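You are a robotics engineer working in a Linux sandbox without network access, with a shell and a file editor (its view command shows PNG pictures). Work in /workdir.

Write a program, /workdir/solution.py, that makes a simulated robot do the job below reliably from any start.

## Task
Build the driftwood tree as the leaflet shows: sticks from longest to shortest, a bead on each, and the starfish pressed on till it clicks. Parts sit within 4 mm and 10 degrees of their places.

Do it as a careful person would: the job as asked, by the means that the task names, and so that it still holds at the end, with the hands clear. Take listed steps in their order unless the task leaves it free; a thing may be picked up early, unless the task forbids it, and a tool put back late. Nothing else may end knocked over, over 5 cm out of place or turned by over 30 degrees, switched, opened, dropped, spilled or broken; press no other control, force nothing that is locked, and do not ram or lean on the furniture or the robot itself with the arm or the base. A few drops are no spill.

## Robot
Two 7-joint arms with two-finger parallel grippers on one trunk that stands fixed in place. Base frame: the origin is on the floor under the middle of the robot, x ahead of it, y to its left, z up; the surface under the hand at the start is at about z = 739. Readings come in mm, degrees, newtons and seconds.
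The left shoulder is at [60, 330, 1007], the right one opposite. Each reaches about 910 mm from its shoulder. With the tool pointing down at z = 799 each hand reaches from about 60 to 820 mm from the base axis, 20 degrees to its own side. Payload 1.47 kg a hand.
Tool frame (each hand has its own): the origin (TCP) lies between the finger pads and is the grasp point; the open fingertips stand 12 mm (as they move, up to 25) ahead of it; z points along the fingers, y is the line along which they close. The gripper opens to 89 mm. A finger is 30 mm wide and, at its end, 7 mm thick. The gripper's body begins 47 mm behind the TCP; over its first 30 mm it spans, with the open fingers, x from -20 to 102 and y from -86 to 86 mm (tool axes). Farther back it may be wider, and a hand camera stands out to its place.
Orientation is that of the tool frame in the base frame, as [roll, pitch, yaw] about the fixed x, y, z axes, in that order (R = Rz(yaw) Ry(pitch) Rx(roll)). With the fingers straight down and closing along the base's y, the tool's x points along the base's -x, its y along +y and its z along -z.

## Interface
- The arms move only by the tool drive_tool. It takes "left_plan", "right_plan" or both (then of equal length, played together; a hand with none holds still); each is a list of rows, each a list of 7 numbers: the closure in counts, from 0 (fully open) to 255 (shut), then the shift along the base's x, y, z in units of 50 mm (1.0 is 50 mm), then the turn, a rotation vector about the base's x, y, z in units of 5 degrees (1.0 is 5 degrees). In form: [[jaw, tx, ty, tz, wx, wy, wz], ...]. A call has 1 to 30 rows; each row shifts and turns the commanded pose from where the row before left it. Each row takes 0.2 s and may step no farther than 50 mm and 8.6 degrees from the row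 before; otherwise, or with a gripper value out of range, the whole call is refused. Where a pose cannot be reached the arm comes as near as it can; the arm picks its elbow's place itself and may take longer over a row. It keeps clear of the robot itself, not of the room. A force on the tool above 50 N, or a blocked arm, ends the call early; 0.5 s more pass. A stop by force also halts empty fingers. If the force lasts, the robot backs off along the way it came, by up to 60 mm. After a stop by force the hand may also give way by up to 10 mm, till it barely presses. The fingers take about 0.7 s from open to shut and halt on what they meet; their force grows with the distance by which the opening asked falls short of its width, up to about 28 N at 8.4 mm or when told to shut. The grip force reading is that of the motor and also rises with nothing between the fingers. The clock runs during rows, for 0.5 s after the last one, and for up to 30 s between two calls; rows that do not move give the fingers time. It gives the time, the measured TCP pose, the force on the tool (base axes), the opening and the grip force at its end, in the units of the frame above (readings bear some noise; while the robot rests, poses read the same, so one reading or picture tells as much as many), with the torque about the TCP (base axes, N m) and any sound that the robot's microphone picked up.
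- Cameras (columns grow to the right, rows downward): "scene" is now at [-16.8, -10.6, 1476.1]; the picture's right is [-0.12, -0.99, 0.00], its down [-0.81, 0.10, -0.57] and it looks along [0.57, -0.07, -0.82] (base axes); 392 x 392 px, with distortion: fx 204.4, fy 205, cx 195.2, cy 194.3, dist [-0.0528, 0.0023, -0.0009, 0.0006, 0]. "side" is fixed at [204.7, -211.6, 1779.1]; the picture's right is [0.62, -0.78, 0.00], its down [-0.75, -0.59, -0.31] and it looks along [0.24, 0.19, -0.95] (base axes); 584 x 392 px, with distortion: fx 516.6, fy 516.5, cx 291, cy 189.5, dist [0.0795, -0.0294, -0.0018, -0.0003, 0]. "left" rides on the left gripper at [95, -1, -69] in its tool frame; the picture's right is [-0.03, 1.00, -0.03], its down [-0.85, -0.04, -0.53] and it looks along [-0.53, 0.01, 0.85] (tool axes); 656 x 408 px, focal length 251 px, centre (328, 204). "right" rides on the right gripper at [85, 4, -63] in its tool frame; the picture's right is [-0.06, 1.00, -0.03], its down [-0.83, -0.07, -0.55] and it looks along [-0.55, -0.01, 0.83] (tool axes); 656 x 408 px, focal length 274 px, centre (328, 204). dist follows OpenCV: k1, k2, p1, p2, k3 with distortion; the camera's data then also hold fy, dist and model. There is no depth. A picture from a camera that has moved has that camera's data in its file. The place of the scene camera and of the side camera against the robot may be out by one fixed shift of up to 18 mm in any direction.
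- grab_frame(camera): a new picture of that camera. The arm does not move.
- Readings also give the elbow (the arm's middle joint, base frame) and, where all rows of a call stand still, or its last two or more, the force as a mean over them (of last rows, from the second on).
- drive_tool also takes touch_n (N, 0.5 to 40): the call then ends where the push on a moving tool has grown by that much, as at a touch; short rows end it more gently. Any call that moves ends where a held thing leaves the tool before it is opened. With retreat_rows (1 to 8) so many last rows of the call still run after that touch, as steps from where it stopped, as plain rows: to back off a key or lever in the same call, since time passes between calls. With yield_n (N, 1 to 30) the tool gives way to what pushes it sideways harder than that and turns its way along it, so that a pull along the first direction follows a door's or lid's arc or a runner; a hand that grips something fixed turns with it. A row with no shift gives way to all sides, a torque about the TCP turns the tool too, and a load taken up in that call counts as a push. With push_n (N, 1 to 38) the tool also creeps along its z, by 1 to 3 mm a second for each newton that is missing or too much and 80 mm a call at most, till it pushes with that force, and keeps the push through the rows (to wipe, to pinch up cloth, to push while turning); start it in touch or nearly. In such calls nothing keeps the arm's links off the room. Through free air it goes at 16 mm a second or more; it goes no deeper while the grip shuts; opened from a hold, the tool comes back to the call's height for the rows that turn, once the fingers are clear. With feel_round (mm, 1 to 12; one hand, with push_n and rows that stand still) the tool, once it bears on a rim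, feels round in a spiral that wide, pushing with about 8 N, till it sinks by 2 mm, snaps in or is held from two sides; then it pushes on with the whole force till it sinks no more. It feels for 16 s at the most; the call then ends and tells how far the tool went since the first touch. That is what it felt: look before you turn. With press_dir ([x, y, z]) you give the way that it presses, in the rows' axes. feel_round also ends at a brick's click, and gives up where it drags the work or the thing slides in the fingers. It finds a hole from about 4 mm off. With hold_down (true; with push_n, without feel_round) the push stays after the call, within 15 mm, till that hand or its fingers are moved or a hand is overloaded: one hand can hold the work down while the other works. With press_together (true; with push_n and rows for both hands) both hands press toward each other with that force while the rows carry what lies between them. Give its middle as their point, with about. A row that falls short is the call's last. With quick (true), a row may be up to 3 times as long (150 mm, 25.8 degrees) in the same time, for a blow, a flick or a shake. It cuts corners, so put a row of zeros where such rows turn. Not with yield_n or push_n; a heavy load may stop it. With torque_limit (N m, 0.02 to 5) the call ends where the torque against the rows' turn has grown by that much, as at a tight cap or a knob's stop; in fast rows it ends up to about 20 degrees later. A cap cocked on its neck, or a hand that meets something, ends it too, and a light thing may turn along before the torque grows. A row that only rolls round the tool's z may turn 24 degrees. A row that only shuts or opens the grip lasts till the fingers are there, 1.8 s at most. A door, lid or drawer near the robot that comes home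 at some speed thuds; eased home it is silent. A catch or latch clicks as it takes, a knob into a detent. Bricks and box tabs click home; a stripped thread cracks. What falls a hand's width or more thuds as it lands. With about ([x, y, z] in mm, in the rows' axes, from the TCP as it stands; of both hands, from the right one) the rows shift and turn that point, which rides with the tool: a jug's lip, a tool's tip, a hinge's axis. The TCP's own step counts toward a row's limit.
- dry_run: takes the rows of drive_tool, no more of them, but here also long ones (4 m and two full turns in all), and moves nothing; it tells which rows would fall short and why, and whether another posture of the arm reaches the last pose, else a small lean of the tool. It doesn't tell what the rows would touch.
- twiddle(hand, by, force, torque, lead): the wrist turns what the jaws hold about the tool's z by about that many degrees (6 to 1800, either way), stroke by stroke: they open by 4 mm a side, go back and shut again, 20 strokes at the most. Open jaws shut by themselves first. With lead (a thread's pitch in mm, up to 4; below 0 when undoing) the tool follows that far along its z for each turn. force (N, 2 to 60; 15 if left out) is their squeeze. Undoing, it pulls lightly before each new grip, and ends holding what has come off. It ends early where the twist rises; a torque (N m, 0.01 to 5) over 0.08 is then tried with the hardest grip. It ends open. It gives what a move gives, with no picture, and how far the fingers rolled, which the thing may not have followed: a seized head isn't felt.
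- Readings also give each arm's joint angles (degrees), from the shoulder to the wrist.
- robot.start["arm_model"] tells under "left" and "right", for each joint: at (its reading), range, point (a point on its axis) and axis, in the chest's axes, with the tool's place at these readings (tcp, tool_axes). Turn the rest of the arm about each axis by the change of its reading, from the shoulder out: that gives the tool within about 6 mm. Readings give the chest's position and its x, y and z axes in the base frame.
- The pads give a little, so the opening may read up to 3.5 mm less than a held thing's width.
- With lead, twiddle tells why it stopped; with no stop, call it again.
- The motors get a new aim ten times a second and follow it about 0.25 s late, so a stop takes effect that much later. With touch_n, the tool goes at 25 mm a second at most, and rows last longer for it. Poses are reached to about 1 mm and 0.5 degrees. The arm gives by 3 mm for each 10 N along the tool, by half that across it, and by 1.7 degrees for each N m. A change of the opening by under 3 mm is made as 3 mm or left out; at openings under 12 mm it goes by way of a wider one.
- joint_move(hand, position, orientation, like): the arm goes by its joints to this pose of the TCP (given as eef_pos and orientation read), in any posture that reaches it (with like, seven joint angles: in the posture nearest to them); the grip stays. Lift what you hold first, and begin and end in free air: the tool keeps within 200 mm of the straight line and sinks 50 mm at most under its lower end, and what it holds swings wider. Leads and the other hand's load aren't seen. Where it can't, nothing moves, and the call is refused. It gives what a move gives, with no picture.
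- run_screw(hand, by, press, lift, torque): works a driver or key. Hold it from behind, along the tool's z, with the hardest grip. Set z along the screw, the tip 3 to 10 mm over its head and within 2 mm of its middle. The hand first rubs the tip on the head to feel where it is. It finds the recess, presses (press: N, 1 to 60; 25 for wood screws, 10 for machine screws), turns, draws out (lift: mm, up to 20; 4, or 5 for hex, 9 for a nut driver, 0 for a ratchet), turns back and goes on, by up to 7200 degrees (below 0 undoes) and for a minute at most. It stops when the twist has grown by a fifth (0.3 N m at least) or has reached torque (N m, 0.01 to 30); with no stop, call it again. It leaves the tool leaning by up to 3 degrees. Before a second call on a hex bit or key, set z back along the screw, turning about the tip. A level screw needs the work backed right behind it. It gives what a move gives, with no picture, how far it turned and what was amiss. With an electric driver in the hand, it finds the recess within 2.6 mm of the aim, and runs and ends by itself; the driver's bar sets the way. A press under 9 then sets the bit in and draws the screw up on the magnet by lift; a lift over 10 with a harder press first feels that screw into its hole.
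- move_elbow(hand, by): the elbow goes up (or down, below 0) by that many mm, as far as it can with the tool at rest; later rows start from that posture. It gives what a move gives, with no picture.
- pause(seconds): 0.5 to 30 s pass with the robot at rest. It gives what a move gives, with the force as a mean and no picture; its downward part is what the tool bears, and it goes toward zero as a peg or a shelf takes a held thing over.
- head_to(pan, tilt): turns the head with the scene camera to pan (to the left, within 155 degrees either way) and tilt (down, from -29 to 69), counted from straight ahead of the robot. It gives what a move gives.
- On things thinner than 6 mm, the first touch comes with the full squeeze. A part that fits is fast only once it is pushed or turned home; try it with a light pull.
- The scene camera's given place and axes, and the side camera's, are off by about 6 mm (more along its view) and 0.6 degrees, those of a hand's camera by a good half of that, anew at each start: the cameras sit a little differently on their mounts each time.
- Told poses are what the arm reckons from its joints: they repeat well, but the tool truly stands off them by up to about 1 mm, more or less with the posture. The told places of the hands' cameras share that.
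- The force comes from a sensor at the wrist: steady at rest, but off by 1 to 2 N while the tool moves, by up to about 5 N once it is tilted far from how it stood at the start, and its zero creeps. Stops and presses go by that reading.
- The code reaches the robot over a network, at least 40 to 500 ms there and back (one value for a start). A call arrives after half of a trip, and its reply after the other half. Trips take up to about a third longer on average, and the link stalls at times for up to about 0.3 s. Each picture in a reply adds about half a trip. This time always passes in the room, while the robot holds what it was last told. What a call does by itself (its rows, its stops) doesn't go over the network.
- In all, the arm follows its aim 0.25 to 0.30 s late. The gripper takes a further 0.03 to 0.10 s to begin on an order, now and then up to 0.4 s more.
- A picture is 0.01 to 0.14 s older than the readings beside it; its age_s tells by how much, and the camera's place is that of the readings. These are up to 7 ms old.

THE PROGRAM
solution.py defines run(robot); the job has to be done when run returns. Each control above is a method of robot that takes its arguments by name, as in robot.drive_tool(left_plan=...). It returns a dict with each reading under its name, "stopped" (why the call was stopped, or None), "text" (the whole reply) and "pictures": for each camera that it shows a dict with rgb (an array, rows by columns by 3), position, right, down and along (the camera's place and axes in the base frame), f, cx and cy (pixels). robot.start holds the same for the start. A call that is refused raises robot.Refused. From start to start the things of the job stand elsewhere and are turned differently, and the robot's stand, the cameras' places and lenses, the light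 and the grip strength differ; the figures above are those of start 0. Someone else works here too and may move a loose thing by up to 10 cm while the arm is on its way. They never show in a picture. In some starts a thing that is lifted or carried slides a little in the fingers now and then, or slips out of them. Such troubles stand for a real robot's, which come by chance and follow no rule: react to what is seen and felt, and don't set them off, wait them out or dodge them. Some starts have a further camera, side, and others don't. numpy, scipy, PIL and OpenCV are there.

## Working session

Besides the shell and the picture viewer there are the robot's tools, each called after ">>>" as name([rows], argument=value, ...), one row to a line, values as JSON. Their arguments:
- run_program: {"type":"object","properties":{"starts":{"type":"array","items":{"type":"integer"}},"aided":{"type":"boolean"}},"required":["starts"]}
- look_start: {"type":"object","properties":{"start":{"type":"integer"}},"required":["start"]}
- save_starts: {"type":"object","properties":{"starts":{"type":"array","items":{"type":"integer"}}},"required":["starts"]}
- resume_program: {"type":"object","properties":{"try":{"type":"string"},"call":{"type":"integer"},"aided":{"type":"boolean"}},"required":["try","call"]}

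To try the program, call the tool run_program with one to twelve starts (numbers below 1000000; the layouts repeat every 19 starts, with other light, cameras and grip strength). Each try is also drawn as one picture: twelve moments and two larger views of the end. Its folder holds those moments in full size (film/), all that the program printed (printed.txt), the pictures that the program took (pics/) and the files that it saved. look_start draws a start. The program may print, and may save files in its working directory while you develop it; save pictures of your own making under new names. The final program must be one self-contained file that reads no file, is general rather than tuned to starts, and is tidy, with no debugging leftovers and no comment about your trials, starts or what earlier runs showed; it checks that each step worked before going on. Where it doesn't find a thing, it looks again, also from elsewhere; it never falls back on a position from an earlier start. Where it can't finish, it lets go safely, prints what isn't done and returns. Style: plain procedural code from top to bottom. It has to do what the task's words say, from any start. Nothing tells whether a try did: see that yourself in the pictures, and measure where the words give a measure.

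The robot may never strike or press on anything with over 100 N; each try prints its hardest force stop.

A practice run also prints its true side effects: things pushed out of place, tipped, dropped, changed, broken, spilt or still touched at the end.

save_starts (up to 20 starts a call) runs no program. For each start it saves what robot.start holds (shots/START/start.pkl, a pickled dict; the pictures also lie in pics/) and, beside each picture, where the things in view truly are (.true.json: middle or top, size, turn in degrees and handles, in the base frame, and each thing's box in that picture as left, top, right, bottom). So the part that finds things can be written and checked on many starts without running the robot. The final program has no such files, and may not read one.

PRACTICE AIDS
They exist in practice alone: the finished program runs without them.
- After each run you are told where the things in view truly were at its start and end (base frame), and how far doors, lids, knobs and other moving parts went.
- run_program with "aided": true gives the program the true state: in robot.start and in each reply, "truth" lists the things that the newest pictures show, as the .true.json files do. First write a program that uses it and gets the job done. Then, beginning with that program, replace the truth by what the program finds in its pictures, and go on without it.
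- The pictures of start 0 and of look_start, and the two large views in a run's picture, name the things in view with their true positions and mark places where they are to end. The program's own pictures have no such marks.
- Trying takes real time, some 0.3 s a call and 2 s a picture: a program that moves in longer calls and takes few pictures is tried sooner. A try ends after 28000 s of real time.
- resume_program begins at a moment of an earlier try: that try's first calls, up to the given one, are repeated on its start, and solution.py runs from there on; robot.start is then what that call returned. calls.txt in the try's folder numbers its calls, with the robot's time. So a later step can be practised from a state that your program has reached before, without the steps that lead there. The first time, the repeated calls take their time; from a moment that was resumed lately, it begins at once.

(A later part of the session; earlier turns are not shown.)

```bash
cd /workdir && cat src/h_run.py; wc -c src/*
```

```text
# ---------------------------------------------------------------- the job

def last_turn(world, part):
    """How many parts the tree will have, at the most, when this one is due."""
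    return max((built for built in range(PART_COUNT) if parts_for(world, built, [part])), default=0)


def is_shut_in(world, part):
    """Whether the branches will keep the hands from a part by the time of its turn."""
    turn = last_turn(world, part)
    if part.kind == "star" or turn <= world.built or apart(part.xy, world.stone.xy) > 220:
        return False
    maps = obstacles(world, turn, [other for other in world.loose if other.kind != "star"])
    covered = (tree_heights(world, turn)[part_footprint(world, part, 4)] > seat_height(world, 0) + 1).any()
    return covered or all(grip.cost > 7 for arm in world.arms.values() for grip in loose_grips(world, arm, part, maps))


def way_to_turn_over(world):
    """If the stick that is due lies upside down, brings a hand over it for turning it, and gives that way."""
    for part in parts_for(world, world.built, world.loose):
        upside_down = part.kind == "stick" and not part.stray and part.bend * STICK_BENDS[part.number] < -0.5
        if upside_down and world.turnings < 5:
            world.turnings += 1
            return approach(world, ways_over(world, part))
    return None


def choose_way(world):
    """Decides what to move next and brings a hand over it: a part that the next stick would shut in,
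    else the part that is due, to the tree or to a better place, else a part that lies in its way."""
    if world.built in (0, 2, 4):
        for part in world.loose:
            way = is_shut_in(world, part) and approach(world, ways_aside(world, part, last_turn(world, part)))
            if way:
                return way
    parts = parts_for(world, world.built, world.loose)
    if not parts:
        raise Trouble("the next part is not in sight")
    ways = [way for part in parts if not part.stray for way in
            ways_to_tree(world, part, placings(world, part, world.built), obstacles(world, world.built, [part]))]
    way = (approach(world, [way for way in ways if way.cost < DETOUR_COST + 3])
           or approach(world, ways + ways_aside(world, parts[0], world.built)))
    round_it = part_footprint(world, parts[0], 0.8 * ELBOW_ROOM)
    for other in sorted(world.loose, key=lambda other: apart(other.xy, parts[0].xy))[1:]:
        if not way and other.kind != "star" and (part_footprint(world, other) & round_it).any():
            way = approach(world, ways_aside(world, other, last_turn(world, other), away_from=parts[0]))
    if not way:
        raise Trouble(f"no hand can get at the next {parts[0].kind}")
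    return way


def take_stock(world, setbacks, way):
    """After a setback, on the given way if any: finds out where things are now."""
    make_safe(world)
    if world.carried and is_on_tree(world, world.carried):
        count_in(world, world.carried)
        if way.part.kind == "stick" and not way.end.lift:
            square_up(world, way)
    elif world.colours:
        world.carried, world.loose = None, without(world.loose, way and way.part)
        look_again(world, setbacks, way)


def build(world):
    """Surveys the table and builds the tree, taking stock anew after each setback."""
    setbacks, detours, way = 0, 0, None
    while not world.clicked and setbacks < 8 and detours < 12:
        try:
            if setbacks:
                take_stock(world, setbacks, way)
            way = None
            if not world.colours:
                first_survey(world, SURVEY_SHIFTS[setbacks % 3])
            elif world.built == PART_COUNT:
                press_from_above(world)
            elif way := way_to_turn_over(world):
                turn_over(world, way)
            else:
                way = choose_way(world)
                if way.laid:
                    lay_aside(world, way)
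                else:
                    add_to_tree(world, way)
                detours = detours + 1 if way.laid else 0
            setbacks = 0
        except Trouble as trouble:
            print(f"Setback: {trouble}.")
            setbacks += 1
            world.failed += [way] if way else []


def run(robot):
    world = Record(arms={name: make_arm(robot, name) for name in HANDS}, table=739.0, scale=1.16, colours=None,
                   built=0, loose=[], held=None, carried=None, failed=[], turnings=0, seat_error=0.0,
                   topped=False, clicked=False)
    build(world)
    try:
        make_safe(world)
        for arm in world.arms.values():
            park(world, arm)
    except Trouble as trouble:
        print(f"The hands may not be clear: {trouble}.")
    if world.clicked:
        print("The tree is built.")
    elif world.built == PART_COUNT:
        print("Not done: the starfish is on the rod but has not clicked home.")
    else:
        sticks, beads = 7 - (world.built + 1) // 2, 7 - world.built // 2
        print(f"Not done: {sticks} sticks, {beads} beads and the starfish are not on the tree.")
 6348 src/a_head.py
 7980 src/b_move.py
 5096 src/c_pics.py
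17381 src/d_find.py
20352 src/e_plan.py
 6911 src/f_look.py
14668 src/g_act.py
 5055 src/h_run.py
 5002 src/z_dev.py
88793 total
```

>>> run_program(starts=[131,132,133,134,135,136,137,138,139,140,141,142])

```text
start 131: the program ran to its end; ended at 862 s after 572 calls; force stops 0; side effects: none; picture: runs/058_start131/film.png
truly, at the start (base frame, mm): stone tree base middle [502.0, 77.0, 880.0], turned -106.0 degrees; driftwood stick middle [512.0, 313.0, 755.0], turned -61.0 degrees; sea glass bead middle [457.0, -48.0, 752.0], turned 63.0 degrees; driftwood stick middle [608.0, 219.0, 755.0], turned 102.0 degrees; sea glass bead middle [546.0, -133.0, 752.0], turned 41.0 degrees; driftwood stick middle [653.0, -132.0, 755.0], turned -87.0 degrees; sea glass bead middle [609.0, 95.0, 752.0], turned -88.0 degrees; driftwood stick middle [369.0, 292.0, 755.0], turned 92.0 degrees; sea glass bead middle [308.0, 1.0, 752.0], turned 90.0 degrees; driftwood stick middle [418.0, 256.0, 755.0], turned -82.0 degrees; sea glass bead middle [317.0, 89.0, 752.0], turned 10.0 degrees; driftwood stick middle [378.0, 130.0, 755.0], turned -43.0 degrees; sea glass bead middle [304.0, 157.0, 752.0], turned -117.0 degrees; driftwood stick middle [583.0, -42.0, 755.0], turned 83.0 degrees; sea glass bead middle [330.0, -124.0, 752.0], turned -149.0 degrees; starfish topper middle [482.0, -110.0, 799.0], turned 105.0 degrees
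truly, at the end (base frame, mm): stone tree base middle [502.0, 77.0, 880.0], turned -106.0 degrees; driftwood stick middle [502.0, 77.0, 796.0], turned -106.0 degrees; sea glass bead middle [502.0, 76.0, 989.0], turned 79.0 degrees; driftwood stick middle [501.0, 77.0, 826.0], turned 97.0 degrees; sea glass bead middle [501.0, 77.0, 930.0], turned -18.0 degrees; driftwood stick middle [501.0, 77.0, 855.0], turned -125.0 degrees; sea glass bead middle [501.0, 77.0, 960.0], turned -141.0 degrees; driftwood stick middle [501.0, 76.0, 885.0], turned 87.0 degrees; sea glass bead middle [501.0, 76.0, 900.0], turned 31.0 degrees; driftwood stick middle [501.0, 77.0, 915.0], turned 52.0 degrees; sea glass bead middle [501.0, 77.0, 840.0], turned -34.0 degrees; driftwood stick middle [502.0, 76.0, 945.0], turned -90.0 degrees; sea glass bead middle [502.0, 76.0, 870.0], turned -144.0 degrees; driftwood stick middle [501.0, 77.0, 975.0], turned 74.0 degrees; sea glass bead middle [501.0, 77.0, 811.0], turned -122.0 degrees; starfish topper middle [502.0, 77.0, 1036.0], turned 73.0 degrees
Setback: the arm fell short of a pose.
The tree is built.

start 132: the program ran to its end; ended at 922 s after 554 calls; force stops 0; side effects: none; picture: runs/058_start132/film.png
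truly, at the start (base frame, mm): stone tree base middle [522.0, 60.0, 870.0], turned -69.0 degrees; driftwood stick middle [414.0, 207.0, 746.0], turned 91.0 degrees; sea glass bead middle [325.0, 307.0, 744.0], turned 73.0 degrees; driftwood stick middle [517.0, 258.0, 746.0], turned 98.0 degrees; sea glass bead middle [404.0, -15.0, 744.0], turned -43.0 degrees; driftwood stick middle [457.0, -133.0, 746.0], turned 4.0 degrees; sea glass bead middle [384.0, 63.0, 744.0], turned 71.0 degrees; driftwood stick middle [629.0, 265.0, 746.0], turned -87.0 degrees; sea glass bead middle [609.0, 70.0, 744.0], turned 136.0 degrees; driftwood stick middle [579.0, 237.0, 746.0], turned 82.0 degrees; sea glass bead middle [344.0, -141.0, 744.0], turned 26.0 degrees; driftwood stick middle [455.0, 333.0, 746.0], turned -75.0 degrees; sea glass bead middle [479.0, 212.0, 744.0], turned -90.0 degrees; driftwood stick middle [713.0, -218.0, 746.0], turned -11.0 degrees; sea glass bead middle [334.0, 7.0, 744.0], turned 54.0 degrees; starfish topper middle [553.0, -181.0, 790.0], turned 34.0 degrees
truly, at the end (base frame, mm): stone tree base middle [522.0, 60.0, 870.0], turned -69.0 degrees; driftwood stick middle [522.0, 60.0, 787.0], turned 112.0 degrees; sea glass bead middle [522.0, 60.0, 802.0], turned 45.0 degrees; driftwood stick middle [522.0, 60.0, 817.0], turned 135.0 degrees; sea glass bead middle [522.0, 60.0, 831.0], turned -15.0 degrees; driftwood stick middle [522.0, 60.0, 846.0], turned -87.0 degrees; sea glass bead middle [523.0, 60.0, 861.0], turned 45.0 degrees; driftwood stick middle [523.0, 60.0, 876.0], turned -54.0 degrees; sea glass bead middle [522.0, 60.0, 890.0], turned 158.0 degrees; driftwood stick middle [523.0, 60.0, 905.0], turned 90.0 degrees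; sea glass bead middle [523.0, 60.0, 920.0], turned 61.0 degrees; driftwood stick middle [522.0, 60.0, 935.0], turned -53.0 degrees; sea glass bead middle [522.0, 60.0, 949.0], turned -75.0 degrees; driftwood stick middle [523.0, 60.0, 964.0], turned 112.0 degrees; sea glass bead middle [523.0, 60.0, 979.0], turned 24.0 degrees; starfish topper middle [522.0, 60.0, 1025.0], turned 114.0 degrees
The tree is built.

start 133: the program ran to its end; ended at 1005 s after 607 calls; force stops 0; side effects: none; picture: runs/058_start133/film.png
truly, at the start (base frame, mm): stone tree base middle [559.0, -106.0, 862.0], turned -113.0 degrees; driftwood stick middle [625.0, 208.0, 747.0], turned -4.0 degrees; sea glass bead middle [446.0, -260.0, 745.0], turned -138.0 degrees; driftwood stick middle [437.0, 72.0, 747.0], turned -103.0 degrees; sea glass bead middle [578.0, -377.0, 745.0], turned -44.0 degrees; driftwood stick middle [528.0, 74.0, 747.0], turned -124.0 degrees; sea glass bead middle [377.0, -373.0, 745.0], turned -166.0 degrees; driftwood stick middle [622.0, -266.0, 747.0], turned -116.0 degrees; sea glass bead middle [455.0, -89.0, 745.0], turned 159.0 degrees; driftwood stick middle [364.0, 75.0, 747.0], turned -90.0 degrees; sea glass bead middle [665.0, -50.0, 745.0], turned -161.0 degrees; driftwood stick middle [470.0, -198.0, 747.0], turned 171.0 degrees; sea glass bead middle [656.0, -87.0, 745.0], turned 90.0 degrees; driftwood stick middle [660.0, 120.0, 747.0], turned 4.0 degrees; sea glass bead middle [671.0, -361.0, 745.0], turned 53.0 degrees; starfish topper middle [452.0, -313.0, 788.0], turned 10.0 degrees
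truly, at the end (base frame, mm): stone tree base middle [559.0, -105.0, 862.0], turned -113.0 degrees; driftwood stick middle [558.0, -106.0, 785.0], turned 67.0 degrees; sea glass bead middle [559.0, -106.0, 881.0], turned -125.0 degrees; driftwood stick middle [559.0, -105.0, 812.0], turned -90.0 degrees; sea glass bead middle [559.0, -105.0, 826.0], turned -29.0 degrees; driftwood stick middle [559.0, -105.0, 840.0], turned -132.0 degrees; sea glass bead middle [559.0, -105.0, 936.0], turned -176.0 degrees; driftwood stick middle [559.0, -106.0, 867.0], turned -100.0 degrees; sea glass bead middle [559.0, -106.0, 964.0], turned 160.0 degrees; driftwood stick middle [559.0, -106.0, 895.0], turned -135.0 degrees; sea glass bead middle [559.0, -105.0, 908.0], turned -111.0 degrees; driftwood stick middle [559.0, -105.0, 922.0], turned 83.0 degrees; sea glass bead middle [559.0, -105.0, 853.0], turned 131.0 degrees; driftwood stick middle [558.0, -106.0, 950.0], turned 67.0 degrees; sea glass bead middle [558.0, -106.0, 799.0], turned 69.0 degrees; starfish topper middle [559.0, -105.0, 1006.0], turned 66.0 degrees
The tree is built.

start 134: the program ran to its end; ended at 922 s after 575 calls; force stops 0; side effects: none; picture: runs/058_start134/film.png
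truly, at the start (base frame, mm): stone tree base middle [490.0, 5.0, 860.0], turned 171.0 degrees; driftwood stick middle [583.0, 96.0, 744.0], turned 91.0 degrees; sea glass bead middle [394.0, -186.0, 742.0], turned -64.0 degrees; driftwood stick middle [453.0, 190.0, 744.0], turned -99.0 degrees; sea glass bead middle [347.0, -233.0, 742.0], turned 112.0 degrees; driftwood stick middle [333.0, 277.0, 744.0], turned 141.0 degrees; sea glass bead middle [357.0, -83.0, 742.0], turned -158.0 degrees; driftwood stick middle [596.0, -168.0, 744.0], turned -83.0 degrees; sea glass bead middle [609.0, -26.0, 742.0], turned 66.0 degrees; driftwood stick middle [298.0, 99.0, 744.0], turned 172.0 degrees; sea glass bead middle [447.0, -206.0, 742.0], turned -95.0 degrees; driftwood stick middle [545.0, 264.0, 744.0], turned -173.0 degrees; sea glass bead middle [297.0, -153.0, 742.0], turned -25.0 degrees; driftwood stick middle [435.0, -112.0, 744.0], turned 5.0 degrees; sea glass bead middle [378.0, -154.0, 742.0], turned 66.0 degrees; starfish topper middle [538.0, -243.0, 785.0], turned -56.0 degrees
truly, at the end (base frame, mm): stone tree base middle [491.0, 5.0, 860.0], turned 171.0 degrees; driftwood stick middle [491.0, 5.0, 782.0], turned 172.0 degrees; sea glass bead middle [491.0, 5.0, 796.0], turned -32.0 degrees; driftwood stick middle [490.0, 5.0, 810.0], turned 16.0 degrees; sea glass bead middle [491.0, 5.0, 907.0], turned 150.0 degrees; driftwood stick middle [490.0, 5.0, 838.0], turned 153.0 degrees; sea glass bead middle [491.0, 5.0, 934.0], turned -160.0 degrees; driftwood stick middle [490.0, 5.0, 865.0], turned -175.0 degrees; sea glass bead middle [491.0, 5.0, 879.0], turned 65.0 degrees; driftwood stick middle [491.0, 5.0, 893.0], turned 150.0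 degrees; sea glass bead middle [490.0, 5.0, 824.0], turned -78.0 degrees; driftwood stick middle [491.0, 5.0, 920.0], turned -172.0 degrees; sea glass bead middle [490.0, 5.0, 851.0], turned 17.0 degrees; driftwood stick middle [491.0, 4.0, 948.0], turned -8.0 degrees; sea glass bead middle [491.0, 5.0, 962.0], turned 98.0 degrees; starfish topper middle [491.0, 5.0, 1005.0], turned 172.0 degrees
The tree is built.

start 135: the program ran to its end; ended at 802 s after 542 calls; force stops 0; side effects: none; picture: runs/058_start135/film.png
truly, at the start (base frame, mm): stone tree base middle [541.0, 76.0, 865.0], turned -90.0 degrees; driftwood stick middle [332.0, 225.0, 749.0], turned -96.0 degrees; sea glass bead middle [504.0, -191.0, 746.0], turned 91.0 degrees; driftwood stick middle [499.0, 246.0, 749.0], turned -86.0 degrees; sea glass bead middle [372.0, -76.0, 746.0], turned 83.0 degrees; driftwood stick middle [666.0, -139.0, 749.0], turned -88.0 degrees; sea glass bead middle [315.0, 95.0, 746.0], turned 178.0 degrees; driftwood stick middle [595.0, -142.0, 749.0], turned 89.0 degrees; sea glass bead middle [444.0, -12.0, 746.0], turned 29.0 degrees; driftwood stick middle [631.0, 268.0, 748.0], turned 103.0 degrees; sea glass bead middle [437.0, 83.0, 746.0], turned -79.0 degrees; driftwood stick middle [446.0, 186.0, 749.0], turned -61.0 degrees; sea glass bead middle [405.0, -148.0, 746.0], turned -122.0 degrees; driftwood stick middle [587.0, 237.0, 749.0], turned -80.0 degrees; sea glass bead middle [389.0, -265.0, 746.0], turned 50.0 degrees; starfish topper middle [535.0, -91.0, 790.0], turned 58.0 degrees
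truly, at the end (base frame, mm): stone tree base middle [541.0, 76.0, 865.0], turned -90.0 degrees; driftwood stick middle [541.0, 77.0, 787.0], turned -89.0 degrees; sea glass bead middle [541.0, 77.0, 968.0], turned 75.0 degrees; driftwood stick middle [540.0, 77.0, 815.0], turned -66.0 degrees; sea glass bead middle [541.0, 76.0, 912.0], turned 104.0 degrees; driftwood stick middle [540.0, 77.0, 843.0], turned -108.0 degrees; sea glass bead middle [541.0, 76.0, 856.0], turned 135.0 degrees; driftwood stick middle [541.0, 76.0, 870.0], turned 105.0 degrees; sea glass bead middle [541.0, 77.0, 884.0], turned 31.0 degrees; driftwood stick middle [541.0, 77.0, 898.0], turned 70.0 degrees; sea glass bead middle [540.0, 76.0, 829.0], turned -81.0 degrees; driftwood stick middle [541.0, 77.0, 926.0], turned -73.0 degrees; sea glass bead middle [540.0, 77.0, 940.0], turned -90.0 degrees; driftwood stick middle [541.0, 77.0, 954.0], turned -89.0 degrees; sea glass bead middle [540.0, 76.0, 801.0], turned 79.0 degrees; starfish topper middle [541.0, 76.0, 1011.0], turned 92.0 degrees
The tree is built.

start 136: the program ran to its end; ended at 850 s after 582 calls; force stops 0; side effects: none; picture: runs/058_start136/film.png
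truly, at the start (base frame, mm): stone tree base middle [485.0, 62.0, 867.0], turned -79.0 degrees; driftwood stick middle [448.0, 260.0, 751.0], turned -67.0 degrees; sea glass bead middle [365.0, -135.0, 749.0], turned 126.0 degrees; driftwood stick middle [298.0, 220.0, 751.0], turned -76.0 degrees; sea glass bead middle [343.0, 12.0, 749.0], turned -63.0 degrees; driftwood stick middle [581.0, -144.0, 751.0], turned 107.0 degrees; sea glass bead middle [317.0, -105.0, 749.0], turned -34.0 degrees; driftwood stick middle [566.0, 283.0, 751.0], turned 107.0 degrees; sea glass bead middle [245.0, 107.0, 749.0], turned -61.0 degrees; driftwood stick middle [372.0, 181.0, 751.0], turned -84.0 degrees; sea glass bead middle [431.0, -167.0, 749.0], turned -44.0 degrees; driftwood stick middle [502.0, -81.0, 751.0], turned 93.0 degrees; sea glass bead middle [333.0, 57.0, 749.0], turned 14.0 degrees; driftwood stick middle [517.0, 293.0, 751.0], turned -86.0 degrees; sea glass bead middle [368.0, -54.0, 749.0], turned -95.0 degrees; starfish topper middle [519.0, -195.0, 792.0], turned -157.0 degrees
truly, at the end (base frame, mm): stone tree base middle [485.0, 62.0, 867.0], turned -80.0 degrees; driftwood stick middle [485.0, 62.0, 789.0], turned -79.0 degrees; sea glass bead middle [485.0, 63.0, 803.0], turned 122.0 degrees; driftwood stick middle [486.0, 63.0, 817.0], turned -55.0 degrees; sea glass bead middle [485.0, 62.0, 914.0], turned -20.0 degrees; driftwood stick middle [485.0, 63.0, 845.0], turned 84.0 degrees; sea glass bead middle [485.0, 63.0, 859.0], turned -18.0 degrees; driftwood stick middle [485.0, 63.0, 872.0], turned 115.0 degrees; sea glass bead middle [486.0, 62.0, 970.0], turned -105.0 degrees; driftwood stick middle [485.0, 62.0, 900.0], turned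 -100.0 degrees; sea glass bead middle [485.0, 63.0, 831.0], turned -45.0 degrees; driftwood stick middle [486.0, 62.0, 928.0], turned -63.0 degrees; sea glass bead middle [486.0, 62.0, 942.0], turned 0.0 degrees; driftwood stick middle [486.0, 62.0, 956.0], turned -79.0 degrees; sea glass bead middle [485.0, 62.0, 886.0], turned -67.0 degrees; starfish topper middle [485.0, 62.0, 1013.0], turned -79.0 degrees
The tree is built.

start 137: the program ran to its end; ended at 996 s after 594 calls; force stops 0; side effects: none; picture: runs/058_start137/film.png
truly, at the start (base frame, mm): stone tree base middle [428.0, -10.0, 868.0], turned -16.0 degrees; driftwood stick middle [287.0, 235.0, 755.0], turned -96.0 degrees; sea glass bead middle [396.0, -120.0, 752.0], turned 130.0 degrees; driftwood stick middle [555.0, 175.0, 755.0], turned 78.0 degrees; sea glass bead middle [263.0, -73.0, 752.0], turned 177.0 degrees; driftwood stick middle [459.0, 167.0, 755.0], turned -74.0 degrees; sea glass bead middle [361.0, 137.0, 752.0], turned 66.0 degrees; driftwood stick middle [575.0, 335.0, 755.0], turned -170.0 degrees; sea glass bead middle [388.0, 177.0, 752.0], turned 116.0 degrees; driftwood stick middle [561.0, -166.0, 755.0], turned -72.0 degrees; sea glass bead middle [313.0, -150.0, 752.0], turned -77.0 degrees; driftwood stick middle [318.0, 68.0, 755.0], turned 90.0 degrees; sea glass bead middle [264.0, -252.0, 752.0], turned -8.0 degrees; driftwood stick middle [438.0, -174.0, 755.0], turned 87.0 degrees; sea glass bead middle [361.0, -181.0, 752.0], turned -93.0 degrees; starfish topper middle [502.0, -228.0, 795.0], turned 18.0 degrees
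truly, at the end (base frame, mm): stone tree base middle [428.0, -10.0, 868.0], turned -16.0 degrees; driftwood stick middle [427.0, -10.0, 792.0], turned 162.0 degrees; sea glass bead middle [428.0, -11.0, 967.0], turned 87.0 degrees; driftwood stick middle [428.0, -10.0, 819.0], turned -174.0 degrees; sea glass bead middle [427.0, -10.0, 913.0], turned -152.0 degrees; driftwood stick middle [427.0, -10.0, 846.0], turned -36.0 degrees; sea glass bead middle [428.0, -11.0, 940.0], turned 92.0 degrees; driftwood stick middle [428.0, -10.0, 872.0], turned 177.0 degrees; sea glass bead middle [428.0, -10.0, 805.0], turned 146.0 degrees; driftwood stick middle [428.0, -10.0, 899.0], turned -39.0 degrees; sea glass bead middle [428.0, -10.0, 832.0], turned -76.0 degrees; driftwood stick middle [428.0, -10.0, 926.0], turned 178.0 degrees; sea glass bead middle [428.0, -10.0, 859.0], turned 6.0 degrees; driftwood stick middle [428.0, -11.0, 953.0], turned -17.0 degrees; sea glass bead middle [427.0, -10.0, 886.0], turned -91.0 degrees; starfish topper middle [428.0, -10.0, 1009.0], turned -17.0 degrees
The tree is built.

start 138: the program ran to its end; ended at 995 s after 580 calls; force stops 0; side effects: none; picture: runs/058_start138/film.png
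truly, at the start (base frame, mm): stone tree base middle [545.0, 29.0, 887.0], turned -78.0 degrees; driftwood stick middle [501.0, 245.0, 757.0], turned -70.0 degrees; sea glass bead middle [382.0, -182.0, 754.0], turned -87.0 degrees; driftwood stick middle [347.0, 219.0, 757.0], turned -96.0 degrees; sea glass bead middle [328.0, -220.0, 754.0], turned 121.0 degrees; driftwood stick middle [435.0, 205.0, 757.0], turned 85.0 degrees; sea glass bead middle [378.0, 100.0, 754.0], turned -154.0 degrees; driftwood stick middle [660.0, -70.0, 757.0], turned -89.0 degrees; sea glass bead middle [496.0, -92.0, 754.0], turned 178.0 degrees; driftwood stick middle [640.0, 347.0, 757.0], turned 8.0 degrees; sea glass bead middle [330.0, -62.0, 754.0], turned 76.0 degrees; driftwood stick middle [437.0, -18.0, 757.0], turned -75.0 degrees; sea glass bead middle [473.0, -181.0, 754.0], turned -48.0 degrees; driftwood stick middle [629.0, 76.0, 757.0], turned 110.0 degrees; sea glass bead middle [389.0, -109.0, 754.0], turned 142.0 degrees; starfish topper middle [556.0, -182.0, 803.0], turned -164.0 degrees
truly, at the end (base frame, mm): stone tree base middle [545.0, 29.0, 887.0], turned -78.0 degrees; driftwood stick middle [545.0, 28.0, 800.0], turned 101.0 degrees; sea glass bead middle [545.0, 29.0, 815.0], turned -57.0 degrees; driftwood stick middle [545.0, 29.0, 831.0], turned -54.0 degrees; sea glass bead middle [545.0, 29.0, 846.0], turned 164.0 degrees; driftwood stick middle [545.0, 28.0, 862.0], turned 83.0 degrees; sea glass bead middle [545.0, 29.0, 970.0], turned 174.0 degrees; driftwood stick middle [545.0, 29.0, 893.0], turned 115.0 degrees; sea glass bead middle [546.0, 29.0, 1001.0], turned 161.0 degrees; driftwood stick middle [546.0, 29.0, 923.0], turned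 -100.0 degrees; sea glass bead middle [545.0, 29.0, 939.0], turned 99.0 degrees; driftwood stick middle [545.0, 28.0, 955.0], turned -63.0 degrees; sea glass bead middle [545.0, 29.0, 877.0], turned -32.0 degrees; driftwood stick middle [545.0, 29.0, 986.0], turned 102.0 degrees; sea glass bead middle [546.0, 29.0, 908.0], turned 172.0 degrees; starfish topper middle [545.0, 29.0, 1050.0], turned -78.0 degrees
The tree is built.

start 139: the program ran to its end; ended at 1022 s after 611 calls; force stops 0; side effects: none; picture: runs/058_start139/film.png
truly, at the start (base frame, mm): stone tree base middle [483.0, 0.0, 860.0], turned -122.0 degrees; driftwood stick middle [388.0, 280.0, 744.0], turned 84.0 degrees; sea glass bead middle [305.0, -255.0, 741.0], turned -110.0 degrees; driftwood stick middle [584.0, 139.0, 744.0], turned 68.0 degrees; sea glass bead middle [350.0, -75.0, 741.0], turned 108.0 degrees; driftwood stick middle [519.0, 239.0, 744.0], turned 63.0 degrees; sea glass bead middle [461.0, -282.0, 741.0], turned 140.0 degrees; driftwood stick middle [594.0, -75.0, 744.0], turned -96.0 degrees; sea glass bead middle [324.0, -172.0, 741.0], turned 28.0 degrees; driftwood stick middle [448.0, 204.0, 744.0], turned -88.0 degrees; sea glass bead middle [411.0, -144.0, 741.0], turned 47.0 degrees; driftwood stick middle [332.0, 260.0, 744.0], turned -79.0 degrees; sea glass bead middle [361.0, 139.0, 741.0], turned -63.0 degrees; driftwood stick middle [511.0, -163.0, 744.0], turned 104.0 degrees; sea glass bead middle [335.0, 38.0, 741.0], turned -178.0 degrees; starfish topper middle [577.0, -250.0, 785.0], turned 19.0 degrees
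truly, at the end (base frame, mm): stone tree base middle [483.0, 0.0, 860.0], turned -122.0 degrees; driftwood stick middle [482.0, 0.0, 782.0], turned 57.0 degrees; sea glass bead middle [482.0, 0.0, 796.0], turned -83.0 degrees; driftwood stick middle [482.0, 0.0, 809.0], turned -98.0 degrees; sea glass bead middle [482.0, 0.0, 823.0], turned 135.0 degrees; driftwood stick middle [482.0, 0.0, 837.0], turned -141.0 degrees; sea glass bead middle [483.0, 0.0, 934.0], turned 136.0 degrees; driftwood stick middle [482.0, 0.0, 865.0], turned -109.0 degrees; sea glass bead middle [482.0, 0.0, 962.0], turned 44.0 degrees; driftwood stick middle [483.0, -1.0, 892.0], turned 36.0 degrees; sea glass bead middle [483.0, 0.0, 906.0], turned 0.0 degrees; driftwood stick middle [483.0, -1.0, 920.0], turned -106.0 degrees; sea glass bead middle [483.0, 0.0, 851.0], turned -88.0 degrees; driftwood stick middle [483.0, 0.0, 948.0], turned 58.0 degrees; sea glass bead middle [482.0, 0.0, 878.0], turned 169.0 degrees; starfish topper middle [483.0, 0.0, 1005.0], turned 58.0 degrees
The tree is built.

start 140: the program ran to its end; ended at 877 s after 575 calls; force stops 0; side effects: none; picture: runs/058_start140/film.png
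truly, at the start (base frame, mm): stone tree base middle [535.0, 101.0, 852.0], turned -86.0 degrees; driftwood stick middle [487.0, 344.0, 739.0], turned -95.0 degrees; sea glass bead middle [426.0, -37.0, 737.0], turned -58.0 degrees; driftwood stick middle [372.0, 331.0, 739.0], turned -7.0 degrees; sea glass bead middle [312.0, 191.0, 737.0], turned -20.0 degrees; driftwood stick middle [622.0, -96.0, 739.0], turned 106.0 degrees; sea glass bead middle [378.0, 224.0, 737.0], turned -94.0 degrees; driftwood stick middle [649.0, 369.0, 739.0], turned 164.0 degrees; sea glass bead middle [373.0, -82.0, 737.0], turned -108.0 degrees; driftwood stick middle [423.0, 70.0, 739.0], turned 118.0 degrees; sea glass bead middle [410.0, -123.0, 737.0], turned -52.0 degrees; driftwood stick middle [356.0, -15.0, 739.0], turned -12.0 degrees; sea glass bead middle [484.0, -115.0, 737.0], turned -56.0 degrees; driftwood stick middle [572.0, 255.0, 739.0], turned -128.0 degrees; sea glass bead middle [372.0, -146.0, 737.0], turned -9.0 degrees; starfish topper middle [577.0, -114.0, 779.0], turned -121.0 degrees
truly, at the end (base frame, mm): stone tree base middle [535.0, 101.0, 852.0], turned -86.0 degrees; driftwood stick middle [535.0, 102.0, 776.0], turned 95.0 degrees; sea glass bead middle [535.0, 101.0, 871.0], turned -41.0 degrees; driftwood stick middle [535.0, 102.0, 803.0], turned -62.0 degrees; sea glass bead middle [535.0, 102.0, 817.0], turned -45.0 degrees; driftwood stick middle [535.0, 102.0, 830.0], turned 76.0 degrees; sea glass bead middle [535.0, 101.0, 844.0], turned -108.0 degrees; driftwood stick middle [535.0, 102.0, 857.0], turned 108.0 degrees; sea glass bead middle [535.0, 102.0, 790.0], turned -80.0 degrees; driftwood stick middle [535.0, 101.0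, 884.0], turned 73.0 degrees; sea glass bead middle [535.0, 101.0, 898.0], turned -71.0 degrees; driftwood stick middle [535.0, 101.0, 911.0], turned -69.0 degrees; sea glass bead middle [535.0, 101.0, 925.0], turned -39.0 degrees; driftwood stick middle [535.0, 101.0, 938.0], turned -85.0 degrees; sea glass bead middle [534.0, 101.0, 952.0], turned 19.0 degrees; starfish topper middle [535.0, 101.0, 994.0], turned -85.0 degrees
The tree is built.

start 141: the program ran to its end; ended at 1238 s after 754 calls; force stops 0; side effects: none; picture: runs/058_start141/film.png
truly, at the start (base frame, mm): stone tree base middle [462.0, 175.0, 858.0], turned -160.0 degrees; driftwood stick middle [326.0, 272.0, 739.0], turned -87.0 degrees; sea glass bead middle [364.0, 102.0, 737.0], turned -124.0 degrees; driftwood stick middle [267.0, 273.0, 739.0], turned 89.0 degrees; sea glass bead middle [734.0, -63.0, 737.0], turned -32.0 degrees; driftwood stick middle [570.0, -22.0, 739.0], turned -100.0 degrees; sea glass bead middle [346.0, -96.0, 737.0], turned -133.0 degrees; driftwood stick middle [550.0, 428.0, 739.0], turned -78.0 degrees; sea glass bead middle [610.0, 173.0, 737.0], turned 67.0 degrees; driftwood stick middle [393.0, 346.0, 739.0], turned -93.0 degrees; sea glass bead middle [395.0, 26.0, 737.0], turned -65.0 degrees; driftwood stick middle [465.0, 13.0, 739.0], turned -130.0 degrees; sea glass bead middle [389.0, -92.0, 737.0], turned 173.0 degrees; driftwood stick middle [587.0, 238.0, 739.0], turned -97.0 degrees; sea glass bead middle [323.0, -41.0, 737.0], turned -131.0 degrees; starfish topper middle [500.0, -91.0, 781.0], turned 31.0 degrees
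truly, at the end (base frame, mm): stone tree base middle [462.0, 175.0, 858.0], turned -160.0 degrees; driftwood stick middle [461.0, 176.0, 778.0], turned 179.0 degrees; sea glass bead middle [461.0, 175.0, 792.0], turned -139.0 degrees; driftwood stick middle [461.0, 175.0, 806.0], turned 23.0 degrees; sea glass bead middle [461.0, 175.0, 821.0], turned -36.0 degrees; driftwood stick middle [461.0, 175.0, 835.0], turned 162.0 degrees; sea glass bead middle [461.0, 175.0, 849.0], turned -151.0 degrees; driftwood stick middle [461.0, 175.0, 863.0], turned 15.0 degrees; sea glass bead middle [461.0, 175.0, 877.0], turned -40.0 degrees; driftwood stick middle [461.0, 175.0, 891.0], turned -21.0 degrees; sea glass bead middle [461.0, 175.0, 905.0], turned -65.0 degrees; driftwood stick middle [462.0, 176.0, 919.0], turned -163.0 degrees; sea glass bead middle [461.0, 175.0, 933.0], turned 136.0 degrees; driftwood stick middle [462.0, 175.0, 948.0], turned 1.0 degrees; sea glass bead middle [461.0, 175.0, 962.0], turned -35.0 degrees; starfish topper middle [462.0, 175.0, 1006.0], turned 2.0 degrees
Setback: the arm fell short of a pose.
Setback: the fingers are empty.
Setback: the fingers are empty.
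The tree is built.

start 142: the program ran to its end; ended at 1182 s after 636 calls; force stops 0; side effects: none; picture: runs/058_start142/film.png
truly, at the start (base frame, mm): stone tree base middle [467.0, 77.0, 876.0], turned -110.0 degrees; driftwood stick middle [454.0, 302.0, 746.0], turned -88.0 degrees; sea glass bead middle [385.0, -112.0, 743.0], turned 38.0 degrees; driftwood stick middle [617.0, -28.0, 746.0], turned -76.0 degrees; sea glass bead middle [350.0, -180.0, 743.0], turned -7.0 degrees; driftwood stick middle [602.0, 311.0, 746.0], turned -94.0 degrees; sea glass bead middle [474.0, -208.0, 743.0], turned 55.0 degrees; driftwood stick middle [351.0, 150.0, 746.0], turned 92.0 degrees; sea glass bead middle [375.0, -43.0, 743.0], turned 106.0 degrees; driftwood stick middle [574.0, -65.0, 746.0], turned -83.0 degrees; sea glass bead middle [330.0, -127.0, 743.0], turned -118.0 degrees; driftwood stick middle [308.0, 362.0, 746.0], turned 153.0 degrees; sea glass bead middle [462.0, -27.0, 743.0], turned -114.0 degrees; driftwood stick middle [544.0, 221.0, 746.0], turned -106.0 degrees; sea glass bead middle [353.0, 30.0, 743.0], turned 120.0 degrees; starfish topper middle [483.0, -133.0, 792.0], turned -80.0 degrees
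truly, at the end (base frame, mm): stone tree base middle [467.0, 77.0, 876.0], turned -110.0 degrees; driftwood stick middle [467.0, 77.0, 789.0], turned -111.0 degrees; sea glass bead middle [467.0, 77.0, 804.0], turned 29.0 degrees; driftwood stick middle [467.0, 78.0, 820.0], turned -87.0 degrees; sea glass bead middle [467.0, 77.0, 835.0], turned -11.0 degrees; driftwood stick middle [467.0, 77.0, 850.0], turned 51.0 degrees; sea glass bead middle [467.0, 76.0, 959.0], turned 96.0 degrees; driftwood stick middle [467.0, 78.0, 881.0], turned 83.0 degrees; sea glass bead middle [467.0, 77.0, 897.0], turned 63.0 degrees; driftwood stick middle [467.0, 77.0, 912.0], turned -132.0 degrees; sea glass bead middle [467.0, 77.0, 928.0], turned -83.0 degrees; driftwood stick middle [467.0, 77.0, 943.0], turned -95.0 degrees; sea glass bead middle [468.0, 77.0, 866.0], turned -174.0 degrees; driftwood stick middle [468.0, 77.0, 974.0], turned -111.0 degrees; sea glass bead middle [467.0, 77.0, 990.0], turned 92.0 degrees; starfish topper middle [467.0, 77.0, 1038.0], turned -110.0 degrees
The tree is built.
```

```bash
cd /workdir && ls runs/058_start141 runs/058_start141/pics | head -60 && head -30 runs/058_start141/calls.txt && cat src/f_look.py
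```

```text
runs/058_start141:
calls.txt
film
film.png
pics
printed.txt
solution.py

runs/058_start141/pics:
000_left.json
000_left.png
000_right.json
000_right.png
000_scene.json
000_scene.png
000_side.json
000_side.png
007_left.json
007_left.png
011_left.json
011_left.png
014_left.json
014_left.png
018_left.json
018_left.png
023_right.json
023_right.png
026_right.json
026_right.png
030_right.json
030_right.png
034_right.json
034_right.png
038_right.json
038_right.png
042_right.json
042_right.png
048_right.json
048_right.png
076_right.json
076_right.png
079_right.json
079_right.png
085_right.json
085_right.png
105_right.json
105_right.png
108_right.json
108_right.png
112_right.json
112_right.png
115_right.json
115_right.png
118_right.json
118_right.png
123_left.json
123_left.png
126_left.json
126_left.png
130_left.json
1 1.3 s drive_tool
2 2.6 s drive_tool
3 5.8 s joint_move
4 7.8 s joint_move
5 9.0 s pause
6 9.2 s grab_frame
7 11.5 s joint_move
8 12.7 s pause
9 12.9 s grab_frame
10 15.1 s joint_move
11 16.2 s pause
12 16.4 s grab_frame
13 18.3 s joint_move
14 19.4 s pause
15 19.6 s grab_frame
16 22.4 s joint_move
17 24.8 s joint_move
18 26.0 s pause
19 26.2 s grab_frame
20 28.5 s joint_move
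21 29.7 s pause
22 29.9 s grab_frame
23 32.0 s joint_move
24 33.2 s pause
25 33.4 s grab_frame
26 35.2 s joint_move
27 36.4 s pause
28 36.6 s grab_frame
29 45.0 s joint_move
30 46.2 s pause
# ---------------------------------------------------------------- looking round

def look(arm):
    come_to_rest(arm)
    return make_view(arm, arm.robot.grab_frame(camera=arm.name)["pictures"][arm.name])


def look_wide(arm):
    if arm.jaw:
        set_jaw(arm, FULL_OPENING)
        rest(arm, 1)
    return look(arm)


def look_from(world, xy, headings=range(0, 360, 30), lean=32):
    """A view with a hand's camera over this place, taken by whichever arm gets there more easily."""
    options = []
    for arm in world.arms.values():
        for heading in headings:
            corner = at(xy - (attitude(heading, lean) @ (arm.eye - CORNER))[:2], swing_height(world))
            pose = over(arm, pose_for(arm, corner, heading, lean), corner[2])
            options.append((strain(arm, pose) + arm.parked + apart(pose, corner) / 10, arm, pose))
    for _, arm, pose in sorted(options, key=lambda option: option[0])[:8]:
        make_room_for(world, arm)
        if swing_to(world, arm, pose):
            return look_wide(arm)
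    raise Trouble("no camera gets to where it has to look")


def sweep(world, aside):
    """Views of the whole work area from both hands; aside shifts the places they are taken from."""
    views = []
    for arm in world.arms.values():
        rise(arm, swing_height(world))
    for arm in sorted(world.arms.values(), key=lambda arm: arm.parked):
        make_room_for(world, arm)
        own, side = [], SIDE[arm.name]
        for x, y, heading, lean in SURVEY_POSES:
            pose = np.array([x + aside, side * (y + aside), swing_height(world), side * heading, lean])
            if swing_to(world, arm, pose):
                own.append(look_wide(arm))
        if own:
            learn_table_colour(arm, own, world.table)
        views += own
    return views


def update_parts(world, views):
    """Brings the list of loose parts up to date with what these views show."""
    seen = [group[0] for group in group_sightings(views, world.table, 10)]
    for part in seen:
        part.xy = part.hole
        part.number = abs(STICK_LENGTHS * world.scale - part.length).argmin() if part.kind == "stick" else None

    def same(new, old):
        if new.colour != old.colour:
            return False
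        return apart(new.xy, old.xy) < 15 if old.kind == "bead" else new.number == old.number

    def gone(old):
        middle = at(old.xy, world.table + grip_height(world, old) + 7) + 7 * CIRCLE
        return any(is_table(sample(view, middle)).mean() > 0.6 for view in views)

    known = [old for old in world.loose if not gone(old)]
    star = not any(old.colour == "orange" and old.match for old in known) and spot_star(views, world)
    if star:
        seen.append(star)
        world.block = star.xy if world.block is None else world.block
    world.loose = seen + [old for old in known if not any(same(new, old) for new in seen)]


def find_stone(world, views):
    """Finds the bare stone in these views and measures it in one more, from straight above."""
    stones = [stone for stone in (spot_stone(view, world.table) for view in views) if stone]
    if not stones:
        return
    views.append(look_from(world, min(stones, key=lambda stone: stone.slant).xy))
    stone = spot_stone(views[-1], world.table)
    if stone:
        stone.yaw = stone_direction(views[-1], stone, world.table)
        world.stone, world.top, world.tips = stone, stone, [at(stone.xy, world.table + ROD_HEIGHT * world.scale)]


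def first_survey(world, aside):
    """Finds the table, the kit and the leaflet, and reads the leaflet."""
    views = sweep(world, aside)
    calibrate(world, views)
    lengths = [group[0].length for group in group_sightings(views, world.table, 10) if group[0].kind == "stick"]
    if len(lengths) < 4:
        raise Trouble("the sticks are not in sight")
    world.scale = min(np.arange(0.88, 1.22, 0.002),
                      key=lambda scale: np.abs(np.subtract.outer(lengths, STICK_LENGTHS * scale)).min(1).sum())
    world.stone, world.loose, world.block, world.first_room = None, [], None, np.zeros((1, 1))
    find_stone(world, views)
    if not world.stone:
        raise Trouble("the stone is not in sight")
    update_parts(world, views)
    bare = bare_table(views, world.table)
    world.leaflet = spot_leaflet(bare, world.stone)
    map_room(world, bare)
    front = world.leaflet.xy - (120 - aside) * level(world.leaflet.yaw)[:2]
    colours = read_bead_colours(look_from(world, front, world.leaflet.yaw + np.array([-15, 0, 15]), 58), world)
    if len(world.loose) != PART_COUNT:
        raise Trouble(f"{len(world.loose)} parts are in sight instead of {PART_COUNT}")
    if sorted(part.number for part in world.loose if part.kind == "stick") != list(range(len(STICK_LENGTHS))):
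        raise Trouble("the sticks cannot be told apart by their lengths")
    if sorted(colours or []) != sorted(part.colour for part in world.loose if part.kind == "bead"):
        raise Trouble("the beads on the leaflet are not those on the table")
    world.colours, world.kit, world.first_room = colours, list(world.loose), world.room


def parts_for(world, built, among):
    """Those among some parts that would do as the next one on a tree of so many."""
    if built == STAR_TURN:
        return [part for part in among if part.colour == "orange"]
    if built % 2:
        return [part for part in among if part.colour == world.colours[built // 2]]
    return [part for part in among if part.kind == "stick" and part.number == built // 2]


def is_on_tree(world, part):
    """Whether a look at the tree shows this part on top, rather than the one before it."""
    view = look_from(world, world.stone.xy - [50, 0])
    if part.kind == "star":
        centre = rod_tip(world) + UP * (STAR_CENTRE - SOCKET_DEPTH) * world.scale
        return fit_star([view], centre, range(0, 180, 15), world.scale).match > 0.5
    ring = at(world.stone.xy, world.table + seat_height(world, world.built + 1)) + 7.5 * CIRCLE
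    warm = np.median(sample(view, ring)[:, 0])
    return abs(warm - part.warm) < abs(warm - world.top.warm)


def look_again(world, setbacks, way):
    """After a first setback a look from over its place, after further ones over the whole table."""
    if setbacks == 1 and way:
        update_parts(world, [look_from(world, way.part.xy)])
        return
    views = sweep(world, SURVEY_SHIFTS[setbacks % 3])
    if not world.built:
        find_stone(world, views)
    update_parts(world, views)
    if world.built < STAR_TURN and not parts_for(world, world.built, world.loose):
        taken = world.first_room + tree_heights(world, world.built) > 0
        for part in world.loose:
            taken |= part_footprint(world, part, 2)
        stray = spot_stray(views, world, parts_for(world, world.built, world.kit)[0], taken)
        world.loose += [stray] if stray else []
    map_room(world, bare_table(views, world.table))
```

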